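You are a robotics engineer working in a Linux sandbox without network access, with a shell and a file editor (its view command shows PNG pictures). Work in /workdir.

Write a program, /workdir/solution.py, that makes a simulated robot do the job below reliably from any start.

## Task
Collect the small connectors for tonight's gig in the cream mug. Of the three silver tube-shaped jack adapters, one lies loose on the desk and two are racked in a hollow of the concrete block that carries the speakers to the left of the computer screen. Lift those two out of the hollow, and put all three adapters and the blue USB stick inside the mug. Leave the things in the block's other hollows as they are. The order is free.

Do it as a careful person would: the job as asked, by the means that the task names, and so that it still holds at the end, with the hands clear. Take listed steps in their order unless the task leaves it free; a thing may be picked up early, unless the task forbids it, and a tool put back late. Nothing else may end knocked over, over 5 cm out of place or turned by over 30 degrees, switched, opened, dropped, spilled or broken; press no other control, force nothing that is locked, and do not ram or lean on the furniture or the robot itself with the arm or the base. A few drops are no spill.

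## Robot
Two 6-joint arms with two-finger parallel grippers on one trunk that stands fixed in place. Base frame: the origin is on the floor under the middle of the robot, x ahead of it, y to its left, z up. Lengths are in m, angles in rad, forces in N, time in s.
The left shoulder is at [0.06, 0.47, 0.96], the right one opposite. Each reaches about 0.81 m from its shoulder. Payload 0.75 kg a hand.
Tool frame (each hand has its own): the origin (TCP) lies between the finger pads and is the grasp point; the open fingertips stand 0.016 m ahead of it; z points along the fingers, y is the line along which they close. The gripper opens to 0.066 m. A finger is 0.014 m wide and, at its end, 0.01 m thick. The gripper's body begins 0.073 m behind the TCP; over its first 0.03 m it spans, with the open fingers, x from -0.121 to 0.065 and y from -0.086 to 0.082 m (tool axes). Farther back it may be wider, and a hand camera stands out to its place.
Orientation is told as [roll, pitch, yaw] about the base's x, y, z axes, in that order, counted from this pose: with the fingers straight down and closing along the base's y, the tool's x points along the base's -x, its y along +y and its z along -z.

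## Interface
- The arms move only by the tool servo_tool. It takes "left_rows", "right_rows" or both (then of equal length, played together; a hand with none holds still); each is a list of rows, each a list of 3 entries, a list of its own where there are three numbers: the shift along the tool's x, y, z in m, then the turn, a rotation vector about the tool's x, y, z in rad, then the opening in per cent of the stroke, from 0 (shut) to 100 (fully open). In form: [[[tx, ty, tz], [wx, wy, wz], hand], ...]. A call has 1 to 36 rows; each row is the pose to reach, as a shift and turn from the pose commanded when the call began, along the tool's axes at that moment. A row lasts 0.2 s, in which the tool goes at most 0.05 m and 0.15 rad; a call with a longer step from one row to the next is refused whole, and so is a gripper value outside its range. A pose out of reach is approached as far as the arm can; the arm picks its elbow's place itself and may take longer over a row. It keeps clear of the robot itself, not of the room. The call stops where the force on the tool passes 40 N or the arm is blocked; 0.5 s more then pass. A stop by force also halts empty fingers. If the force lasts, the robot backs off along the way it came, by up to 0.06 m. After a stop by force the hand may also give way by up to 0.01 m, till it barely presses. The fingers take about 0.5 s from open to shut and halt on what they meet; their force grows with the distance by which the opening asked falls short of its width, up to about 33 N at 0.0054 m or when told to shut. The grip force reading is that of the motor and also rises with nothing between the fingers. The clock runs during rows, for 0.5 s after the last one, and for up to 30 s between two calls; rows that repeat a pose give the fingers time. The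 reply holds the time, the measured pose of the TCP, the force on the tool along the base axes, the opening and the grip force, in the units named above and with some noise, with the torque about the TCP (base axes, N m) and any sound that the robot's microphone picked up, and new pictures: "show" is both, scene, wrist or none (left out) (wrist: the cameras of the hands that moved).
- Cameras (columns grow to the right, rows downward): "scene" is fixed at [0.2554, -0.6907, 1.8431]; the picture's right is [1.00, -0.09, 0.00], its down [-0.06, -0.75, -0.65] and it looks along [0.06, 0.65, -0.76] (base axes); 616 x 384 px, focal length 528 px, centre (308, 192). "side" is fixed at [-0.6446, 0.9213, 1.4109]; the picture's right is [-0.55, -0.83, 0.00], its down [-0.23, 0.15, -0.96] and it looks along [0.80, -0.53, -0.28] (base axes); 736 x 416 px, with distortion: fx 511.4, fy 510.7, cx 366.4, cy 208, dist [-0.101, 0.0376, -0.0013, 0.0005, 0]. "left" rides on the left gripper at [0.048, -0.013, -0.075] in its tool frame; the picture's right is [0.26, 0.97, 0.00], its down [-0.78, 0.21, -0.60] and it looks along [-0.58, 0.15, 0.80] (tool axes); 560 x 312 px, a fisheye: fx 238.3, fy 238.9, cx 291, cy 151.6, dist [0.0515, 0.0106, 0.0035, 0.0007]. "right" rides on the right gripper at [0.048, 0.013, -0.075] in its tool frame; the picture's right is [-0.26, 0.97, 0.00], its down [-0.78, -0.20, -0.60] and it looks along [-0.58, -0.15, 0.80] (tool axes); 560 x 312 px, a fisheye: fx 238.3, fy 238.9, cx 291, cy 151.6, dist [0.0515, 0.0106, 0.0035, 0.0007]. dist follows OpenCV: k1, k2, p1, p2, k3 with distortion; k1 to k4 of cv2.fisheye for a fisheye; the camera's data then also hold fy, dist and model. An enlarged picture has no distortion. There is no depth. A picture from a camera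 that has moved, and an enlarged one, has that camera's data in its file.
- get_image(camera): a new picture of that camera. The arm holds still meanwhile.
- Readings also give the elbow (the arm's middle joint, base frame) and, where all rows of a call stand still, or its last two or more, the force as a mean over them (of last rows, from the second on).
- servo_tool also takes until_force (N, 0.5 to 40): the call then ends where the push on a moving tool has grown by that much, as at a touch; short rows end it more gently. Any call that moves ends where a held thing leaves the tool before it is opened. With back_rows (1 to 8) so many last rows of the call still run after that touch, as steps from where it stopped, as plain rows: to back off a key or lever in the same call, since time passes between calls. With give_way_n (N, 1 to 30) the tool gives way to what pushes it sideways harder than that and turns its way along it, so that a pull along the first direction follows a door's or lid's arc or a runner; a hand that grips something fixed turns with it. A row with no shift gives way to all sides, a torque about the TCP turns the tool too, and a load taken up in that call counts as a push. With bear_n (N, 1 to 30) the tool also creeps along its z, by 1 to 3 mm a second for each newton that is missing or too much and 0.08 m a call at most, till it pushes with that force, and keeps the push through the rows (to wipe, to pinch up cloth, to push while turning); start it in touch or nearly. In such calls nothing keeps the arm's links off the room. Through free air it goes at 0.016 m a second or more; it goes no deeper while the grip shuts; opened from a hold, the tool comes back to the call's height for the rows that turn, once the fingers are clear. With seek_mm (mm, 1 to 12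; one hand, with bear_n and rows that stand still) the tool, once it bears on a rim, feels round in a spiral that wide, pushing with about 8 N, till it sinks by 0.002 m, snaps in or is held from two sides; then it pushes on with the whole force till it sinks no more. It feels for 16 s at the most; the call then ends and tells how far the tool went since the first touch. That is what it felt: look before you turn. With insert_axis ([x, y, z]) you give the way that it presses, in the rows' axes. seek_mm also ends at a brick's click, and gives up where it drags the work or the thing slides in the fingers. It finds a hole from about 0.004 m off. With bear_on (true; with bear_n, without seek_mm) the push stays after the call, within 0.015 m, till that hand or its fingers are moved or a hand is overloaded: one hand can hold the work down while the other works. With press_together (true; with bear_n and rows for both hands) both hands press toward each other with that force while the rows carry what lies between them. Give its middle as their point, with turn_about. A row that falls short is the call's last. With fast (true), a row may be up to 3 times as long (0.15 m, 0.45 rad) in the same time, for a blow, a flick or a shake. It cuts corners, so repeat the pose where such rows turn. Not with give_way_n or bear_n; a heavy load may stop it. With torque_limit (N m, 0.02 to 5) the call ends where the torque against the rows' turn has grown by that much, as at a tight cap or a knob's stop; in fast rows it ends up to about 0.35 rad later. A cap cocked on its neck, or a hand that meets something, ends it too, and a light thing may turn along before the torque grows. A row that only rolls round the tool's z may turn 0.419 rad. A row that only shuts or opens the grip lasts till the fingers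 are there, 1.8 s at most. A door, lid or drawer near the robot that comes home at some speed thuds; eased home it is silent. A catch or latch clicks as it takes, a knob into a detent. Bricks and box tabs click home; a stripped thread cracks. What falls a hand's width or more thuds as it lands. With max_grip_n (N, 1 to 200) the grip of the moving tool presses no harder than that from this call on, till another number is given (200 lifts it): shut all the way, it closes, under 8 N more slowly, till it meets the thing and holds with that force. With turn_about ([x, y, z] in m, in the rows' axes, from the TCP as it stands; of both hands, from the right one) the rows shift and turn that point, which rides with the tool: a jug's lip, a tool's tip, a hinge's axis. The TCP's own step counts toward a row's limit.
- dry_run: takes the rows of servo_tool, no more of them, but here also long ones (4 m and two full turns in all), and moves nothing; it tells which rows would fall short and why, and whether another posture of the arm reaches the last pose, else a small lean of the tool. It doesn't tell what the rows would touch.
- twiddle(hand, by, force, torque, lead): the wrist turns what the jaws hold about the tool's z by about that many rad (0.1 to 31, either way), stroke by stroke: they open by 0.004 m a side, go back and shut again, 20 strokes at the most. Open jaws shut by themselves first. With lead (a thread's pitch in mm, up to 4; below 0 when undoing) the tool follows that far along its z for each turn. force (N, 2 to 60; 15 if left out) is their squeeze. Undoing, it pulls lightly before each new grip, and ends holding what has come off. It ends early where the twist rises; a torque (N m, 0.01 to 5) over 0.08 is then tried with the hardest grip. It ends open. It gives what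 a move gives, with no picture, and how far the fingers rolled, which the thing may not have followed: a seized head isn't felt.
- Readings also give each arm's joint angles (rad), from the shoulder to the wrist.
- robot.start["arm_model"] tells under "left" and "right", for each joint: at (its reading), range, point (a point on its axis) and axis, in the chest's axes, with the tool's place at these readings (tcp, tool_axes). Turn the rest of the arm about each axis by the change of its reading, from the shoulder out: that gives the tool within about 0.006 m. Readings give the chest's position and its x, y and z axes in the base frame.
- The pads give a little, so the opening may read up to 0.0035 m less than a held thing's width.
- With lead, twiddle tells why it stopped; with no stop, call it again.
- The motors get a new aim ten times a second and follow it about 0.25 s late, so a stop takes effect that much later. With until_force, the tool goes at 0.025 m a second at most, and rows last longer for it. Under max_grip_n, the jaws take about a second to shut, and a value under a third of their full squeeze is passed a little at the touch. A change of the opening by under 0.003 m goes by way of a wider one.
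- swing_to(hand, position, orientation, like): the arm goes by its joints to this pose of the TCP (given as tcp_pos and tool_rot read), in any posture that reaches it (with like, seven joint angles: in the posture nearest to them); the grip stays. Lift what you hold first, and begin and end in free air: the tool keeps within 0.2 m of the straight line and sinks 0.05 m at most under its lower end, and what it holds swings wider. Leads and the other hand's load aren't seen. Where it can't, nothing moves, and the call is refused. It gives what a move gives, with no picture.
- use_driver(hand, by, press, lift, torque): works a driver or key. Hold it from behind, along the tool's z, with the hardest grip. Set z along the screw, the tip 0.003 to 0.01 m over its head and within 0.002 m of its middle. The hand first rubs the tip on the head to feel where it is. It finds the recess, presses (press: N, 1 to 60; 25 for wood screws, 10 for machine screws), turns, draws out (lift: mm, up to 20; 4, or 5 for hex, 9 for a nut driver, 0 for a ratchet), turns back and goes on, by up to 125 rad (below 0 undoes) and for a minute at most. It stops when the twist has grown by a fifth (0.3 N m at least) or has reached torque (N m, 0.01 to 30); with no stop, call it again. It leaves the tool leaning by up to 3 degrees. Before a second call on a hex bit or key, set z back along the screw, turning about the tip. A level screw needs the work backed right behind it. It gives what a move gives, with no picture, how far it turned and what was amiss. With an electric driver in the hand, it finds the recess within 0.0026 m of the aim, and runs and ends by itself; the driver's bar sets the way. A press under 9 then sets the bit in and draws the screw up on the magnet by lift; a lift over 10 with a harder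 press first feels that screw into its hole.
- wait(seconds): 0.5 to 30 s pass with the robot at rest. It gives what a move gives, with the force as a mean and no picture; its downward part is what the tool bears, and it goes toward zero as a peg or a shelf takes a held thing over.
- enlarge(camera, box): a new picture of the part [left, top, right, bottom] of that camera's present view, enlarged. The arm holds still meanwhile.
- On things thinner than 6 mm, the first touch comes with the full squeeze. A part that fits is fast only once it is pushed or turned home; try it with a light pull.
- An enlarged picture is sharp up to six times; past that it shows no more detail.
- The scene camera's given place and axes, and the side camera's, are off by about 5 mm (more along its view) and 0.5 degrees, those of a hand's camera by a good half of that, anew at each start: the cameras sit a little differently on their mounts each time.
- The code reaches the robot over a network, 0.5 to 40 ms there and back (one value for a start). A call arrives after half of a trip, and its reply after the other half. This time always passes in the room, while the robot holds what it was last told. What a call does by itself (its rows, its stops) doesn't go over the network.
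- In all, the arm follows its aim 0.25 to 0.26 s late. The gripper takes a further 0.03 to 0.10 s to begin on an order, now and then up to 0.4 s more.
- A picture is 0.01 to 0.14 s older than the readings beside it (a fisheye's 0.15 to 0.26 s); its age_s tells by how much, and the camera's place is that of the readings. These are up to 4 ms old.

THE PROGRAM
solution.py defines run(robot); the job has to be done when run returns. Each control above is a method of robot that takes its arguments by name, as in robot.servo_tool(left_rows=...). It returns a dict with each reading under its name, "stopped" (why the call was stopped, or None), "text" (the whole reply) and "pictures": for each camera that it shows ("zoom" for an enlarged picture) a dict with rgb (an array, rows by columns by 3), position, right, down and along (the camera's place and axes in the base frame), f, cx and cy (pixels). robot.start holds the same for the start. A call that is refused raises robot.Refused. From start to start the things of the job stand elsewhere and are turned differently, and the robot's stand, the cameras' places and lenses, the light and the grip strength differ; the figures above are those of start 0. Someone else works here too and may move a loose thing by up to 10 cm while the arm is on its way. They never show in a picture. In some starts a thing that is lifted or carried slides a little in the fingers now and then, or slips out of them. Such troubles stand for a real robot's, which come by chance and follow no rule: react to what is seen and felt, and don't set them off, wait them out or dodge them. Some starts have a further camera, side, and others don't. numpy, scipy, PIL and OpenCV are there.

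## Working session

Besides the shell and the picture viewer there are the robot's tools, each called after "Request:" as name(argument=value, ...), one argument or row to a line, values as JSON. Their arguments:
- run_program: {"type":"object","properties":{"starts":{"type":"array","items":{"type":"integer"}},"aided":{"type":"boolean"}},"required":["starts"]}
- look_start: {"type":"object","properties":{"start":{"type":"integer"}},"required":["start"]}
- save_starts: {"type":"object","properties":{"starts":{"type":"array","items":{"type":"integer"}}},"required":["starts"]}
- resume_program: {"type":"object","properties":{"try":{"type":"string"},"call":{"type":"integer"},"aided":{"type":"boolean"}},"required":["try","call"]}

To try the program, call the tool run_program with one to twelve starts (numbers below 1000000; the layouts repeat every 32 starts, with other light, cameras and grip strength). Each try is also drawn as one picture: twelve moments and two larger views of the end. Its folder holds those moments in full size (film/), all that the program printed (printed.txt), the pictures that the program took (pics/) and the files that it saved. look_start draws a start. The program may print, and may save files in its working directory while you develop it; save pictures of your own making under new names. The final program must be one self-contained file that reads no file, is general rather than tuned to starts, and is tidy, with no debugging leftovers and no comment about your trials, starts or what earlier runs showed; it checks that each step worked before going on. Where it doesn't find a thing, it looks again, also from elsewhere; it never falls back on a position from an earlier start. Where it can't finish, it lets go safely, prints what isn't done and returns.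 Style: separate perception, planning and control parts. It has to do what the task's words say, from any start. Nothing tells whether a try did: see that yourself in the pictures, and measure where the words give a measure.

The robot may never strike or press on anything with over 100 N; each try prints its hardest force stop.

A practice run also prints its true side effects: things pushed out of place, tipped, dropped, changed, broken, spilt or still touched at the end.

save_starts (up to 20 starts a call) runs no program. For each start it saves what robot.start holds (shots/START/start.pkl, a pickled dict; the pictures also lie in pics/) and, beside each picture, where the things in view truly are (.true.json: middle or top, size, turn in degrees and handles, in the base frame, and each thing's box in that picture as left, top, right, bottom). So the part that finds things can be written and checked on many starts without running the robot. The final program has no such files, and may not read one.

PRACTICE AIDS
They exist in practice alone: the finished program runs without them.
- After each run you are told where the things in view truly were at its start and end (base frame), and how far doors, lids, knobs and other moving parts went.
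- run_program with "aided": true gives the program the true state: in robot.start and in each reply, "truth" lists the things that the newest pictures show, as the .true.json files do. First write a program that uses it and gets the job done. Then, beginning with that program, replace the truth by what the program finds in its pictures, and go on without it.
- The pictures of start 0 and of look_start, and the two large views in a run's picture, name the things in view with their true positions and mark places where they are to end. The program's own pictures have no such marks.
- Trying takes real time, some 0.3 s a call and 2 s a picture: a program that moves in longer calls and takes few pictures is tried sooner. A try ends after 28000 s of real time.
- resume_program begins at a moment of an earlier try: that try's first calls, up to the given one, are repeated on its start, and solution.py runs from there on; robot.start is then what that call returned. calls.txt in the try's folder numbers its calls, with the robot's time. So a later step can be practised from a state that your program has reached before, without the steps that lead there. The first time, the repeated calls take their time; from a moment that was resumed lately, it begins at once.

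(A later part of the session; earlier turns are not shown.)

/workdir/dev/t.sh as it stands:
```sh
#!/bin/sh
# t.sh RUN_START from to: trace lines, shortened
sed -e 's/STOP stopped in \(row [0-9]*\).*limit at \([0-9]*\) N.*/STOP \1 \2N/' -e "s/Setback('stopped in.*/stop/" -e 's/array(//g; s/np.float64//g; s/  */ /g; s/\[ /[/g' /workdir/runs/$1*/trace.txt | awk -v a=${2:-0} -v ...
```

Request:
resume_program(
  try="011_start52",
  call=82,
  aided=true,
)

```text
start 52: the program crashed; ended at 210 s after 70 calls; force stops 0; side effects: adapter is still touched; picture: runs/031_start52/film.png
truly, at the start (base frame, m): jack adapter middle [0.742, 0.383, 1.0], turned -58.0 degrees; mug middle [0.556, 0.077, 0.847], turned 113.0 degrees; jack adapter middle [0.764, 0.35, 1.0], turned -60.0 degrees; jack adapter middle [0.574, 0.23, 0.806], turned -90.0 degrees; usb stick middle [0.646, 0.17, 0.804], turned -90.0 degrees; down key middle [0.532, -0.48, 0.807], slid to -0.0 (shut 0.0, open 0.002); left key middle [0.533, -0.461, 0.807], slid to -0.0 (shut 0.0, open 0.002); right key middle [0.532, -0.499, 0.807], slid to -0.0 (shut 0.0, open 0.002); ctrl key middle [0.534, -0.429, 0.807], slid to -0.0 (shut 0.0, open 0.002); pad 0 key middle [0.531, -0.531, 0.807], slid to -0.0 (shut 0.0, open 0.002); menu key middle [0.534, -0.399, 0.807], slid to -0.0 (shut 0.0, open 0.002); pad dot key middle [0.53, -0.559, 0.807], slid to -0.0 (shut 0.0, open 0.002); up key middle [0.55, -0.48, 0.809], slid to -0.0 (shut 0.0, open 0.002); alt key middle [0.535, -0.375, 0.807], slid to -0.0 (shut 0.0, open 0.002); shift key middle [0.552, -0.427, 0.809], slid to -0.0 (shut 0.0, open 0.002); pad 1 key middle [0.549, -0.522, 0.809], slid to -0.0 (shut 0.0, open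 0.002)
truly, at the end (base frame, m): jack adapter middle [0.819, 0.392, 1.0], turned -69.0 degrees; mug middle [0.556, 0.077, 0.847], turned 113.0 degrees; jack adapter middle [0.697, 0.34, 1.011], turned -64.0 degrees; jack adapter middle [0.574, 0.23, 0.806], turned -90.0 degrees; usb stick middle [0.646, 0.17, 0.804], turned -90.0 degrees; recorder record button middle [0.672, 0.342, 0.875], slid to -0.0 (shut 0.0, open 0.002); recorder play button middle [0.668, 0.36, 0.875], slid to -0.0 (shut 0.0, open 0.002); recorder check button middle [0.664, 0.378, 0.875], slid to -0.0 (shut 0.0, open 0.002); recorder new button middle [0.66, 0.396, 0.875], slid to -0.0 (shut 0.0, open 0.002); pocket tuner middle [0.811, 0.276, 1.013], turned -59.0 degrees; recorder power button middle [0.656, 0.414, 0.875], slid to -0.0 (shut 0.0, open 0.002); portable recorder middle [0.688, 0.383, 0.848], turned -78.0 degrees; concrete block middle [0.893, 0.319, 1.018], turned -62.0 degrees; wooden wedge middle [0.851, 0.169, 1.006], turned -130.0 degrees; active speaker middle [0.938, 0.32, 1.184], turned -68.0 degrees; router input 1 button middle [0.934, 0.205, 0.832], slid to -0.0 (shut 0.0, open 0.002)
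truly, parts that move: down key slides from 0 (shut) to 2 (open) mm: -0 at the start, -0 to -0 on the way, -0 at the end; left key slides from 0 (shut) to 2 (open) mm: -0 at the start, -0 to -0 on the way, -0 at the end; right key slides from 0 (shut) to 2 (open) mm: -0 at the start, -0 to -0 on the way, -0 at the end; ctrl key slides from 0 (shut) to 2 (open) mm: -0 at the start, -0 to -0 on the way, -0 at the end; pad 0 key slides from 0 (shut) to 2 (open) mm: -0 at the start, -0 to -0 on the way, -0 at the end; menu key slides from 0 (shut) to 2 (open) mm: -0 at the start, -0 to -0 on the way, -0 at the end; pad dot key slides from 0 (shut) to 2 (open) mm: -0 at the start, -0 to -0 on the way, -0 at the end; up key slides from 0 (shut) to 2 (open) mm: -0 at the start, -0 to -0 on the way, -0 at the end
Traceback (most recent call last):
  File "solution.py", line 1748, in run
    lab(job,f[1])
    ~~~^^^^^^^^^^
  File "solution.py", line 1771, in lab
    stroke('V1',0,[(0,.011,None),(0,.011,.07)])
    ~~~~~~^^^^^^^^^^^^^^^^^^^^^^^^^^^^^^^^^^^^^
  File "solution.py", line 1767, in stroke
    y=tr()[0][1]; job.enter(at(y+dy,.019),tip,[.06]); rep(tag+' over')
                            ~~^^^^^^^^^^^
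  File "solution.py", line 1763, in at
    T=deepest(y,z); return T if x is None else shifted(T,(x-place(T,tip)[0])*X)
  File "solution.py", line 1761, in deepest
    xs=span(.1,.07,-.001); return best_slant(job.room,np.column_stack([xs,0*xs+y,0*xs+z]),400*(.1-xs),tip,a.opening,span(-10,6,1)*DEG,0,.0025)[1].tool
                                  ^^^^^^^^^^^^^^^^^^^^^^^^^^^^^^^^^^^^^^^^^^^^^^^^^^^^^^^^^^^^^^^^^^^^^^^^^^^^^^^^^^^^^^^^^^^^^^^^^^^^^^^^^^^^^^^^^^^^
AttributeError: 'NoneType' object has no attribute 'tool'
```

```bash
cd /workdir; dev/t.sh 031 0 460 200 | grep "PR\|MARK\|grip\|STOP\|EXC\|faces" | sed 's/ m\[.*t0//; s/ j\[5.*//' | head -60
```

```text
25 find_barrel_faces p10 0.66[75.4 -4.1 5.7] 0.64[7.5 -19.5 6.5] 0.31[89.8 -11.8 6. ] j[819 392 1000] y-69 t90 j[764 350 1000] y-60 t90
34 grip p12 op 11.7 held [5.3 -0. 2.7 -0.1 -101.8 -0.1] j[819 392 1000] y-69 t90 j[764 350 1000] y-63 t91
52 find_barrel_faces p19 0.69[-10.5 1. 6.8] 0.63[81.5 -3.1 5.9] 0.34[80.4 -9.3 7.1] j[819 392 1000] y-69 t90 j[740 359 1000] y-62 t90
66 grip p22 op 12.2 held [-6.6 -0. 11.2 0.2 -71.2 0.2] j[819 392 1000] y-69 t90 j[740 360 1000] y-65 t88
69 MARK [81.5 -3.1 5.9]
```

```bash
cd /workdir; wc src/*.py; ls; ls tmp dev; cat tmp/lab.py
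```

```text
  303  1598 12295 src/10_geometry.py
  171  1041  8817 src/20_camera.py
   92   531  4672 src/25_block.py
  172  1196  9442 src/30_desk.py
  342  1970 15469 src/40_planning.py
  203   998  9332 src/50_control.py
  381  1696 17870 src/60_job.py
 1664  9030 77897 total
dev
mk.sh
mont.py
pics
runs
shots
solution.py
src
start0
summ.py
tmp
dev:
dbg.py
e1.py
e10.py
e2.py
e3.py
e4.py
e5.py
e6.py
e7.py
e8.py
e9.py
load.py
mklab.py
mock.py
sheet.py
sol020.py
state.py
state.sh
t.sh
tr.py
trace.py
xlib.py
xvis.py

tmp:
30_old.py
a.py
adapter_cases.pkl
b.py
b2.py
b3.py
c.py
cmds020.pkl
d.py
data.pkl
e.py
ed.py
lab.py
labrun.py
replay.py
scene_a.png
scene_b.png
scene_c.png
scene_d.png
src_c5a
t.py
t2.py
z.png
def run(robot):
    global SPY,JOB
    SPY=Spy(robot); JOB=job=Job(SPY)
    try:
        for s in (job.park_other_arm,job.calibrate,job.locate_block): job.persist(s)
        f=job.look_into_hollow(); job.take_barrel(f[0],plan_barrel_grasp(job.room,f[0])); job.lay_at_edge()
        f=job.look_into_hollow(); job.take_barrel(f[0],plan_hook_grasp(job.room,f[0]))
        job.arm.move(job.room.block@shifted(job.in_block_frame(),.008*Z),within=.003); job.draw_back(); say('MARK',mm(f[1]))
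        lab(job,f[1])
    finally:
        open('trace.txt','w').write('\n'.join(LOG)+'\n'); pickle.dump(dict(pics=SPY.pics,log=SPY.log),open('data.pkl','wb'))
def tr():
    o=[]
    for t in SPY.now:
        if t['name']=='jack adapter' and t['centre'][2]>.9:
            a=np.radians(t['yaw']+90); c=place(inverse(level_pose((.628,.252,.994),28*DEG)),np.array(t['centre'])-.024*np.array([np.cos(a),np.sin(a),0]))
            o.append((c,t['yaw']+62,t['tilt']))
    return max(o,key=lambda o:o[0][0])
def lab(job,face):
    a=job.arm; tip=a.held.at(.046); B=lambda T:job.room.block@T
    def deepest(y,z):
        xs=span(.1,.07,-.001); return best_slant(job.room,np.column_stack([xs,0*xs+y,0*xs+z]),400*(.1-xs),tip,a.opening,span(-10,6,1)*DEG,0,.0025)[1].tool
    def at(y,z,x=None):
        T=deepest(y,z); return T if x is None else shifted(T,(x-place(T,tip)[0])*X)
    def rep(tag):
        job.eyes.look(); T=job.in_block_frame(); c,yw,tl=tr(); say('PR',tag,'tip',mm(place(T,tip)),hd(T),'F',np.round(SPY.rd['left_force']),'face',mm(c[:2]),yw,tl)
    def stroke(tag,dy,steps):
        y=tr()[0][1]; job.enter(at(y+dy,.019),tip,[.06]); rep(tag+' over')
        for d,z,x in steps: a.press(B(at(y+d,z,x)),.02); rep(tag)
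        a.move(B(shifted(job.in_block_frame(),.008*Z)),within=.002); job.draw_back(); rep(tag+' out')
    job.eyes.look()
    stroke('V1',0,[(0,.011,None),(0,.011,.07)])
    stroke('V2',.005,[(.005,.008,None),(.004,.007,.07)])
    stroke('V5',0,[(0,.012,None),(-.008,.012,None)])
    stroke('V3',.011,[(.011,.006,None),(.003,.006,.086),(-.005,.006,.078),(-.013,.006,.07)])
```

```bash
cd /workdir; cat src/10_geometry.py src/20_camera.py src/25_block.py
```

```text
"""Collect three jack adapters and a USB stick in the mug.

The left arm does the work. Its readings are a few degrees off, so every close
move is steered by the hand camera, against the outline of a known shape.
The parts are: geometry, perception, planning, control and the job itself.
Lengths are in m, angles in rad; a pose is a 4 x 4 matrix.
"""
import contextlib
import dataclasses
import functools
import itertools

import cv2
import numpy as np
from scipy.spatial.transform import Rotation

# =============================================================================
# Geometry: poses, the arm, and the shapes of the hand and of the things
# =============================================================================

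X, Y, Z = np.eye(3)
DEG = np.pi / 180
FINGERS_DOWN = np.diag([-1.0, 1.0, -1.0])


def unit(vector):
    return vector / np.linalg.norm(vector, axis=-1, keepdims=True)


def turn(vector):
    return Rotation.from_rotvec(vector).as_matrix()


def turn_vector(rotation):
    return Rotation.from_matrix(rotation).as_rotvec()


def pose(position=(0, 0, 0), rotation=np.eye(3)):
    matrix = np.eye(4)
    matrix[:3, :3], matrix[:3, 3] = rotation, position
    return matrix


def nudge(change):
    """The pose for six numbers: a shift and a rotation vector."""
    return pose(change[:3], turn(change[3:6]))


def level_pose(position, heading):
    return pose(position, turn(heading * Z))


def inverse(matrix):
    return pose(-matrix[:3, 3] @ matrix[:3, :3], matrix[:3, :3].T)


def place(matrix, points):
    return np.asarray(points) @ matrix[:3, :3].T + matrix[:3, 3]


def shifted(matrix, shift):
    return pose(shift) @ matrix


def heading_of(vector):
    return np.arctan2(vector[1], vector[0])


def pointing(heading, dip, roll=0.0):
    """Tool axes with the fingers along a heading, dipped below the level.

    At roll 0 the fingers close sideways and the camera hangs below them.
    """
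    return turn(heading * Z) @ turn((np.pi / 2 + dip) * Y) @ turn(roll * Z)


def straight_line(start, end, step, angle_step=None, first=False):
    """Poses from just after start, or with first from start itself, up to end."""
    shift, twist = end[:3, 3] - start[:3, 3], turn_vector(start[:3, :3].T @ end[:3, :3])
    count = int(max(np.linalg.norm(shift) / step, np.linalg.norm(twist) / (angle_step or 4 * step))) + 1
    return [pose(start[:3, 3] + share * shift, start[:3, :3] @ turn(share * twist))
            for share in np.linspace(0, 1, count + 1)[0 if first else 1:]]


def lattice(*axes):
    return np.stack(np.meshgrid(*axes, indexing="ij"), -1).reshape(-1, len(axes))


def span(low, high, step):
    return np.linspace(low, high, int(round((high - low) / step)) + 1)


def box_points(low, high, step):
    """Points all over the faces of a box; step is one length, or one for each axis."""
    counts = (np.subtract(high, low) / step).astype(int) + 2
    points = lattice(*map(np.linspace, low, high, counts))
    return points[((points == low) | (points == high)).any(1)]


def corner_distance(*beyond):
    """The signed distance from a solid, given how far a point is beyond each of its faces."""
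    beyond = np.array(np.broadcast_arrays(*beyond))
    return np.linalg.norm(np.maximum(beyond, 0), axis=0) + np.minimum(beyond.max(0), 0)


def box_distance(points, low, high):
    return corner_distance(*np.moveaxis(np.maximum(low - points, points - high), -1, 0))


def circle(radius, height=0.0, count=48):
    angle = np.arange(count) * 2 * np.pi / count
    return np.column_stack([radius * np.cos(angle), radius * np.sin(angle), height + 0 * angle])


# --- the arm -----------------------------------------------------------------

SHOULDER = {"left": np.array([0.06, 0.47, 0.96]), "right": np.array([0.06, -0.47, 0.96])}
UPPER_ARM = np.array([0.0596, 0.0, 0.3])
FOREARM = 0.3
WRIST_TO_TCP = 0.1997
JOINT_LOW = np.array([-3.054, -1.815, 0.035, -3.054, -1.833, -3.054])
JOINT_HIGH = np.array([3.054, 1.222, 3.107, 3.054, 2.199, 3.054])


def arm_points(joints, side="left"):
    """The elbow, the wrist and the tool pose for six joint angles."""
    upper = turn(-joints[0] * Z) @ turn(joints[1] * Y)
    fore = upper @ turn(joints[2] * Y)
    tool = fore @ turn(-joints[3] * Z) @ turn(joints[4] * Y) @ turn(-joints[5] * Z)
    elbow = SHOULDER[side] + upper @ UPPER_ARM
    wrist = elbow + FOREARM * fore[:, 2]
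    return elbow, wrist, pose(wrist + WRIST_TO_TCP * tool[:, 2], tool)


def tool_pose(joints, side="left"):
    return arm_points(joints, side)[2]


def joint_angles(tool, side="left"):
    """The joint angles of the elbow-up posture for a tool pose, or None."""
    wrist = tool[:3, 3] - WRIST_TO_TCP * tool[:3, 2] - SHOULDER[side]
    upper = np.linalg.norm(UPPER_ARM)
    cosine = (wrist @ wrist - upper ** 2 - FOREARM ** 2) / (2 * upper * FOREARM)
    if abs(cosine) > 1:
        return None
    bend, crank = np.arccos(cosine), np.arctan2(UPPER_ARM[0], UPPER_ARM[2])
    lean = (np.arctan2(np.hypot(*wrist[:2]), wrist[2])
            - np.arctan2(FOREARM * np.sin(bend), upper + FOREARM * cosine))
    heading = heading_of(wrist)
    rest = (turn(heading * Z) @ turn((lean + bend) * Y)).T @ tool[:3, :3]
    return np.array([-heading, lean - crank, bend + crank, -np.arctan2(rest[1, 2], rest[0, 2]),
                     np.arccos(np.clip(rest[2, 2], -1, 1)), -np.arctan2(rest[2, 1], -rest[2, 0])])


# --- the hand (tool frame) ---------------------------------------------------

STROKE = 0.066
TIP = np.array([0.0, 0.0, 0.016])           # midway between the fingertips
HEEL = TIP + 0.007 * X                      # the tips' edge on the camera's side
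CAMERA = np.array([0.048, -0.013, -0.075])
FREE_SIGHT = unit(np.array([-0.27, 0.06, 0.96]))    # the middle of what it sees past the fingers
HAND_BODY = np.vstack([
    box_points((-0.022, -0.082, -0.103), (0.022, 0.082, -0.073), 0.02),     # the fingers' rail
    box_points((-0.121, -0.025, -0.135), (-0.03, 0.025, -0.09), 0.02),      # the bracket
    box_points((0.02, -0.028, -0.095), (0.066, 0.002, -0.068), 0.02),       # the camera
    *[circle(0.038, -back, 10) for back in (0.12, 0.15, 0.18, 0.21)]])      # the wrist
FINGER = np.vstack([        # the room that a finger needs, with y counted from its inner face
    box_points((-0.007, 0, -0.016), (0.007, 0.01, 0.016), (0.02, 0.03, 0.003)),
    box_points((-0.0083, 0, -0.021), (0.0083, 0.0163, -0.016), (0.02, 0.03, 0.003)),
    box_points((-0.0183, 0, -0.042), (0.0156, 0.0242, -0.021), (0.02, 0.03, 0.003)),
    box_points((-0.028, 0, -0.073), (0.027, 0.028, -0.042), (0.02, 0.03, 0.016))])


def fingers(opening):
    return np.vstack([(FINGER + opening / 2 * Y) * [1, side, 1] for side in (1, -1)])


def hand_points(opening):
    return np.vstack([fingers(opening), HAND_BODY])


def finger_edge(back, opening, finger, camera_side, outer):
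    """Points on one of the four long edges that a finger shows, so far back from its tip."""
    back = np.asarray(back, float)
    x = 0.0093 + 0.195 * back if camera_side else -0.0007 - 0.365 * back
    y = 0.0003 + 0.442 * back if outer else -0.0002 + 0.098 * back
    return TIP + np.column_stack([x, finger * (opening / 2 + y), -back])


def finger_hull(opening, finger):
    """Points round all that a finger hides."""
    back = span(0, 0.054, 0.003)
    edges = [finger_edge(back, opening, finger, *kind) for kind in itertools.product((True, False), repeat=2)]
    root = lattice((-0.0272, 0.0275), (0.007, 0.017, 0.027), (-0.045, -0.05, -0.055))
    foot = lattice((-0.0237, 0.0183), (0.008, 0.027), (-0.062, -0.071))
    return np.vstack(edges + [(np.vstack([root, foot]) + opening / 2 * Y) * [1, finger, 1]])


# --- the block (its frame: x into the hollows, y to the left, z up; the origin
#     is on the floor of the leftmost hollow, in the middle of its mouth) ------

HOLLOWS = ((0.0, 0.0407), (-0.1082, 0.0425), (-0.2173, 0.0412))     # middle, half width
HOLLOW_HEIGHT = 0.0498
HOLLOW_FILLET = 0.0167
HOLLOW_FLOOR = 0.0008
HOLLOW_ROOM = ((-1, -0.0415, HOLLOW_FLOOR), (1, 0.0415, 0.0486))    # what the leftmost one leaves the fingers
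BLOCK_SIDES = (-0.305, 0.0916)
BLOCK_FOOT, BLOCK_TOP = -0.022, 0.070


def hollow_outline(middle, half_width, step=0.003):
    """The mouth of a hollow, as a closed run of points."""
    corners = []
    for quarter, (left, up) in enumerate(((1, 1), (-1, 1), (-1, -1), (1, -1))):
        angle = np.linspace(quarter, quarter + 1, 12) * np.pi / 2
        centre = np.array([left * (half_width - HOLLOW_FILLET), up * (HOLLOW_HEIGHT / 2 - HOLLOW_FILLET)])
        corners.append(centre + HOLLOW_FILLET * np.column_stack([np.cos(angle), np.sin(angle)]))
    loop = np.vstack(corners + corners[:1])[:49] + [middle, HOLLOW_HEIGHT / 2]
    run = np.r_[0, np.cumsum(np.linalg.norm(np.diff(loop, axis=0), axis=1))]
    at = np.arange(0, run[-1], step)
    return np.column_stack([0 * at, np.interp(at, run, loop[:, 0]), np.interp(at, run, loop[:, 1])])


def in_hollow(points):
    """How far points in the block's frame are inside the nearest hollow's walls."""
    up = np.abs(points[..., 2] - HOLLOW_HEIGHT / 2) - HOLLOW_HEIGHT / 2 + HOLLOW_FILLET
    return np.max([HOLLOW_FILLET - corner_distance(np.abs(points[..., 1] - middle) - half_width + HOLLOW_FILLET, up)
                   for middle, half_width in HOLLOWS], axis=0)


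# --- the workplace (its frame: the block's origin, turned square to the desk) -

BLOCK_SKEW = 28 * DEG
DESK_LEVEL = -0.194
DESK_CORNER = (-0.283, 0.098)       # its front left one
FURNITURE = (       # turn, low corner, high corner
    (BLOCK_SKEW, (0.0, BLOCK_SIDES[0], BLOCK_FOOT), (0.3, BLOCK_SIDES[1], 0.8)),    # block and speakers
    (0.0, (0.0, -1.5, -0.05), (0.5, 0.11, -0.015)),                                 # shelf
    (0.0, (0.0, 0.07, -0.2), (0.5, 0.11, -0.02)),                                   # its side
    (12 * DEG, (-0.085, -0.013, -0.2), (0.02, 0.09, -0.098)),                       # recorder
    (0.0, (-0.085, -1.5, -0.2), (0.2, -0.355, -0.13)),                              # audio interface
    (0.0, (-0.205, -1.5, -0.2), (0.0, -0.52, -0.17)))                               # keyboard


# --- the mug (its frame: x towards the handle, the origin under its middle) ---

MUG_HEIGHT, MUG_RADIUS, MUG_BORE = 0.095, 0.039, 0.035
HANDLE_BOX = ((0.0, -0.009, 0.018), (0.078, 0.009, 0.088))
HANDLE_LOOP = np.array([(0.05, 0, 0.08), (0.06, 0, 0.078), (0.068, 0, 0.07), (0.072, 0, 0.056), (0.068, 0, 0.042)])


# --- the connectors (frame: x along the thing, z up; the origin is in the
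#     middle of the blunt end) -------------------------------------------------

@dataclasses.dataclass(frozen=True)
class Shape:
    """A thick body with a thin plug."""
    name: str
    length: float
    body_length: float
    width: float
    height: float
    plug_width: float
    grips: tuple        # where along it the fingers may take it, best first
    blue: bool

    def parts(self):
        """The body's and the plug's box."""
        body, plug = np.array([0, self.width, self.height]) / 2, np.array([0, self.plug_width, self.height / 2]) / 2
        return (-body, body + self.body_length * X), (self.body_length * X - plug, plug + self.length * X)

    def points(self):
        return np.vstack([box_points(low, high, 0.02) for low, high in self.parts()])


ADAPTER = Shape("jack adapter", 0.048, 0.018, 0.0125, 0.0113, 0.0064, (0.01,), False)
STICK = Shape("USB stick", 0.052, 0.040, 0.018, 0.009, 0.012, (0.021, 0.012, 0.029), True)
AXIS_HEIGHT = HOLLOW_FLOOR + ADAPTER.height / 2      # of an adapter in the hollow
BARREL_RADIUS, SOCKET_RADIUS = 0.006, 0.0018


@dataclasses.dataclass
class Connector:
    shape: Shape
    pose: np.ndarray

    def points(self):
        return place(self.pose, self.shape.points())

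    def at(self, along):
        return place(self.pose, along * X)

    def middle(self):
        return self.at(self.shape.length / 2)

    def seen_from(self, frame):
        return Connector(self.shape, inverse(frame) @ self.pose)


def ring(radius, first=0.0, last=2 * np.pi, count=32):
    """Points of a circle round the x axis, counted from the top."""
    angle = np.linspace(first, last, count, endpoint=False) + (last - first) / count / 2
    return radius * np.column_stack([0 * angle, np.sin(angle), np.cos(angle)])


# =============================================================================
# Perception
# =============================================================================

class View:
    """A picture of the hand camera, with the hand's pose, its opening and what it holds."""

    def __init__(self, picture, hand=None, opening=None, mount=np.eye(4), held=None):
        self.rgb = np.asarray(picture["rgb"], np.float32)
        self.smooth = cv2.GaussianBlur(self.rgb, (0, 0), 0.7)
        axes = np.column_stack([picture[name] for name in ("right", "down", "along")])
        self.camera = pose(picture["position"], axes) @ mount
        self.focal = np.array([picture["f"], picture.get("fy", picture["f"])])
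        self.centre = np.array([picture["cx"], picture["cy"]]) - 0.5
        self.model, self.dist = picture.get("model"), picture.get("dist")
        self.size = np.array(self.rgb.shape[1::-1])
        self.hand, self.opening, self.held = hand, opening, held

    def pixels(self, points):
        x, y, z = np.moveaxis((points - self.camera[:3, 3]) @ self.camera[:3, :3], -1, 0)
        if self.model == "fisheye":
            radius = np.hypot(x, y) + 1e-12
            angle = np.minimum(np.arctan2(radius, z), 1.5)
            scale = angle * np.polyval(np.r_[self.dist[::-1], 1], angle ** 2) / radius
            a, b = x * scale, y * scale
        else:
            a, b = x / np.maximum(z, 1e-4), y / np.maximum(z, 1e-4)
            if self.model == "radial":
                k1, k2, p1, p2, k3 = self.dist
                r2 = np.minimum(a * a + b * b, 1.5)
                scale = np.polyval([k3, k2, k1, 1], r2)
                a, b = (a * scale + 2 * p1 * a * b + p2 * (r2 + 2 * a * a),
                        b * scale + 2 * p2 * a * b + p1 * (r2 + 2 * b * b))
        return np.stack([a, b], -1) * self.focal + self.centre

    def colours(self, pixels, image=None):
        flat = pixels.reshape(-1, pixels.shape[-2], 2).astype(np.float32)
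        image = self.smooth if image is None else image
        values = [cv2.remap(image, part, None, cv2.INTER_LINEAR, borderMode=cv2.BORDER_REPLICATE)
                  for part in np.array_split(flat, len(flat) // 30000 + 1)]
        return np.concatenate(values).reshape(pixels.shape[:-1] + image.shape[2:])

    def inside(self, pixels):
        fits = ((pixels > 2) & (pixels < self.size - 3)).all(-1)
        if self.model == "fisheye":
            fits &= np.linalg.norm((pixels - self.centre) / self.focal, axis=-1) < 1.12
        return fits

    def finger_mask(self):
        mask = np.zeros(self.rgb.shape[:2], np.uint8)
        parts = [self.held.points()] if self.held else []
        for finger in (1, -1):
            points = finger_hull(self.opening, finger)
            parts += [points[points[:, 2] > -0.04], points[points[:, 2] < -0.03]]
        for part in parts:
            corners = np.clip(self.pixels(place(self.hand, part)), -3e4, 3e4).astype(np.int32)
            cv2.fillConvexPoly(mask, cv2.convexHull(corners), 255)
        return cv2.dilate(mask, np.ones((5, 5), np.uint8))

    def shows(self, pixels):
        """Which pixels are in the picture and not behind the fingers."""
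        return self.inside(pixels) & (self.colours(pixels, self.finger_mask) == 0)


def normals_of(curves):
    tangent = unit(np.concatenate([np.gradient(curve, axis=-2) for curve in curves], -2) + 1e-12)
    return np.stack([tangent[..., 1], -tangent[..., 0]], -1)


def colour_step(before, after):
    """The strength of an edge of any colour, from 0 to 1."""
    change = np.linalg.norm(after - before, axis=-1)
    return change / (change + 12 + 0.1 * np.linalg.norm(after + before, axis=-1))


def rising_step(before, after):
    """The strength of an edge from dark to bright, from 0 to 1."""
    change = np.maximum((after - before).sum(-1), 0)
    return change / (change + 20 + 0.1 * (after + before).sum(-1))


def find_edges(view, curves, reach, step, masked):
    """The strongest edge across each point of the curves: place, normal and weight."""
    points, normals = np.vstack(curves), normals_of(curves)
    offsets = np.arange(-reach - 1, reach + 1.01, 0.25)
    profile = view.colours(points[:, None] + offsets[:, None] * normals[:, None])
    before, after, offsets = profile[:, :-8], profile[:, 8:], offsets[4:-4]
    strength = step(before, after)
    change = np.linalg.norm(after - before, axis=-1) * (strength > 0)
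    peaks = np.zeros_like(change, bool)
    peaks[:, 1:-1] = (change[:, 1:-1] >= change[:, :-2]) & (change[:, 1:-1] > change[:, 2:])
    merit = peaks * strength * (1 - 0.4 * (offsets / reach) ** 2)
    found = points + offsets[merit.argmax(1), None] * normals
    seen = view.shows(found) if masked else view.inside(found)
    return found, normals, np.minimum(merit.max(1) / 0.4, 1) * seen, seen


def fit_outline(views, outline, spread, reaches, step=colour_step, start=None, masked=True):
    """Fit parameters so that outline(view, parameters), curves in pixels, lies on edges.

    spread is how far each parameter is expected to be from zero; reaches are the
    search distances of the rounds, as angles. Gives the parameters and the share of
    the visible outline that lies on an edge.
    """
    spread = np.asarray(spread, float)
    values = np.zeros(len(spread)) if start is None else np.array(start, float)

    def points_at(parameters):
        return np.vstack([curve for view in views for curve in outline(view, parameters)])

    for reach in reaches:
        parts = [find_edges(view, outline(view, values), max(1.5, reach * view.focal[0]), step, masked)
                 for view in views]
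        found, normals, weight, seen = (np.concatenate(column) for column in zip(*parts))
        slack = np.concatenate([np.full(len(part[0]), max(0.5, reach * view.focal[0] / 3))
                                for view, part in zip(views, parts)])
        here = points_at(values)
        miss = ((found - here) * normals).sum(1) / slack
        slope = np.column_stack([((points_at(values + 1e-3 * change) - here) * normals).sum(1) * 1e3 / slack
                                 for change in np.diag(spread)])
        move = np.zeros(len(spread))
        for _ in range(6):
            trust = 0.25 * weight / (1 + (miss - slope @ move) ** 2) ** 2
            move = np.linalg.solve((slope.T * trust) @ slope + np.eye(len(spread)),
                                   slope.T @ (trust * miss) - values / spread)
        values = values + move * spread
    agrees = weight * (np.abs(miss - slope @ move) < 1.5)
    return values, agrees.sum() / max(seen.sum(), 0.25 * len(seen))


def edge_support(view, curves, gap=1.0, step=colour_step, masked=True):
    """The mean edge strength along curves, which may hold many guesses at once."""
    points, normals = np.concatenate(curves, -2), normals_of(curves)
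    seen = view.shows(points) if masked else view.inside(points)
    strength = step(view.colours(points - gap * normals), view.colours(points + gap * normals))
    return (strength * seen).sum(-1) / np.maximum(seen.sum(-1), 0.6 * seen.shape[-1])


# --- the hand camera's mount -------------------------------------------------

def finger_outline(opening):
    """The edges of the fingers that the hand camera sees against the background."""
    curves = []
    for finger in (1, -1):
        curves.append(finger_edge(span(0.002, 0.04, 0.002), opening, finger, True, True))
        if opening > 0.015:
            curves.append(finger_edge(span(0.002, 0.05, 0.002), opening, finger, False, False))
        if opening > 0.03 or finger > 0:
            corners = [finger_edge([0], opening, finger, side, False)[0] for side in (True, False)]
            curves.append(np.linspace(*corners, 8)[1:-1])
    return curves


def find_mount(views):
    """How the hand camera really sits, from the fingers: a correction and its merit."""
    def outline(view, change):
        undo = view.camera @ inverse(nudge(change)) @ inverse(view.camera)
        play = change[6] * (view.opening - STROKE / 2) / STROKE + change[7]
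        return [view.pixels(place(undo @ view.hand, curve)) for curve in finger_outline(view.opening + play)]

    shifts = lattice(*[span(-0.009, 0.009, 0.001)] * 3)
    support = sum(edge_support(view, [view.pixels(place(view.hand, curve) - (shifts @ view.camera[:3, :3].T)[:, None])
                                      for curve in finger_outline(view.opening)], 0.006 * view.focal[0], masked=False)
                  for view in views)
    best = shifts[np.argmax(support)]
    change, merit = fit_outline(views, outline, [0.004] * 3 + [0.005] * 3 + [0.0005] * 2,
                                (0.02, 0.012, 0.012, 0.008, 0.006, 0.006), start=np.r_[best, np.zeros(5)], masked=False)
    return nudge(change), merit


# --- the block ---------------------------------------------------------------

MOUTHS = [hollow_outline(*hollow) for hollow in HOLLOWS]


def fit_block(view, guess, leeway):
    """The block's pose as this picture shows it, and the merit of the fit."""
    sight = place(inverse(guess), view.camera[:3, 3])
    cell = max(0.0015, leeway / 15)
    shifts = lattice([0], span(-leeway, leeway, cell), span(-leeway, leeway, cell))
    gap = max(cell * view.focal[0] / np.linalg.norm(sight), 1.5)
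    trials = []
    for nearer, roll in lattice((-0.5, 0, 0.5), (-2, 0, 2)) * leeway if leeway > 0.01 else [(0, 0)]:
        trial = guess @ pose(nearer * unit(sight), turn(roll * X))
        curves = [view.pixels(place(trial, mouth[::2] + shifts[:, None])) for mouth in MOUTHS]
        support = edge_support(view, curves, gap, rising_step)
        trials.append((support.max(), trial @ pose(shifts[support.argmax()])))
    guess = max(trials, key=lambda pair: pair[0])[1]

    def outline(view, change):
        return [view.pixels(place(guess @ nudge(change), mouth)) for mouth in MOUTHS]

    change, merit = fit_outline([view], outline, [leeway] * 3 + [3 * leeway] * 3,
                                (0.03, 0.03, 0.02, 0.014, 0.01, 0.007, 0.005, 0.004), rising_step)
    return guess @ nudge(change), merit


def follow_block(view, guess):
    """Fit the block near a guess, with more leeway as long as the fit is doubtful."""
    fits = []
    for leeway in (0.008, 0.015, 0.022, 0.03):
        fits.append(fit_block(view, guess, leeway))
        if fits[-1][1] > 0.8:
            break
    return max(fits, key=lambda fit: fit[1])


def find_block(view):
    """Search a picture for an upright face with the block's three hollows."""
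    cell = 0.004
    across, up = span(*BLOCK_SIDES, cell), span(BLOCK_FOOT, BLOCK_TOP, cell)
    face = lattice([0], across, up)
    template = (in_hollow(face) < 0).reshape(len(across), len(up)).astype(np.float32)
    sideways, heights = span(-0.7, 0.7, cell), span(0.85, 1.2, cell)
    brightness, guesses = np.log(view.smooth.sum(-1) + 40), []
    for heading, distance in itertools.product(span(-30, 60, 10) * DEG, 0.2 * 1.05 ** np.arange(28)):
        plane = level_pose(view.camera[:3, 3] * [1, 1, 0], heading) @ pose(distance * X)
        pixels = view.pixels(place(plane, lattice([0], sideways, heights))).reshape(len(sideways), -1, 2)
        match = cv2.matchTemplate(view.colours(pixels, brightness), template, cv2.TM_CCOEFF_NORMED)
        seen = cv2.matchTemplate(view.shows(pixels).astype(np.float32), 0 * template + 1, cv2.TM_CCORR)
        match[seen < 0.8 * template.size] = 0
        i, j = np.unravel_index(match.argmax(), match.shape)
        guess = plane @ pose([0, sideways[i] - across[0], heights[j] - up[0]])
        if np.linalg.norm(guess[:3, 3] - SHOULDER["left"]) < 0.85:
            guesses.append((match.max(), guess))
    guesses.sort(key=lambda pair: -pair[0])
    return max((fit_block(view, guess, 0.02) for _, guess in guesses[:4]), key=lambda fit: fit[1], default=(None, 0))


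FACE_RIM = ring(BARREL_RADIUS, -130 * DEG, 130 * DEG)
FACE_SOCKET = ring(SOCKET_RADIUS, count=12)


def find_barrel_faces(views):
    """The blunt ends of adapters in the hollow: (merit, middle in the block's frame), best first.

    Each view carries the block's pose as it showed from there.
    """
    places = lattice(span(-0.02, 0.135, 0.002), span(-0.035, 0.035, 0.0005), AXIS_HEIGHT + span(-0.0005, 0.0005, 0.0005))

    def curves(view, centres):
        return [view.pixels(place(view.block, centres[..., None, :] + shape)) for shape in (FACE_RIM, FACE_SOCKET)]

    supports, discs, seen = [], [], 0
    for view in views:
        gap = 0.0005 * view.focal[0] / np.linalg.norm(view.block[:3, 3] - view.camera[:3, 3])
        rim, socket = curves(view, places)
        supports.append(0.75 * edge_support(view, [rim], gap, rising_step) + 0.25 * edge_support(view, [socket], gap))
        seen += np.minimum(view.shows(rim).mean(1) / 0.6, 1)
        discs.append((socket.mean(1), np.linalg.norm(rim[:, 0] - socket.mean(1), axis=1)))
    supports, faces = np.array(supports), []
    for _ in range(3):
        merit = supports.sum(0) / np.maximum(seen, 2)
        best = merit.argmax()
        change, _ = fit_outline(views, lambda view, change: curves(view, places[best] + change)[:1],
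                                [0.01, 0.002, 0.0004], (0.005, 0.003, 0.002), rising_step)
        faces.append((merit[best], places[best] + change))
        for support, (middles, radii) in zip(supports, discs):
            support[np.linalg.norm(middles - middles[best], axis=1) < 0.8 * radii[best]] = 0
    return faces
```

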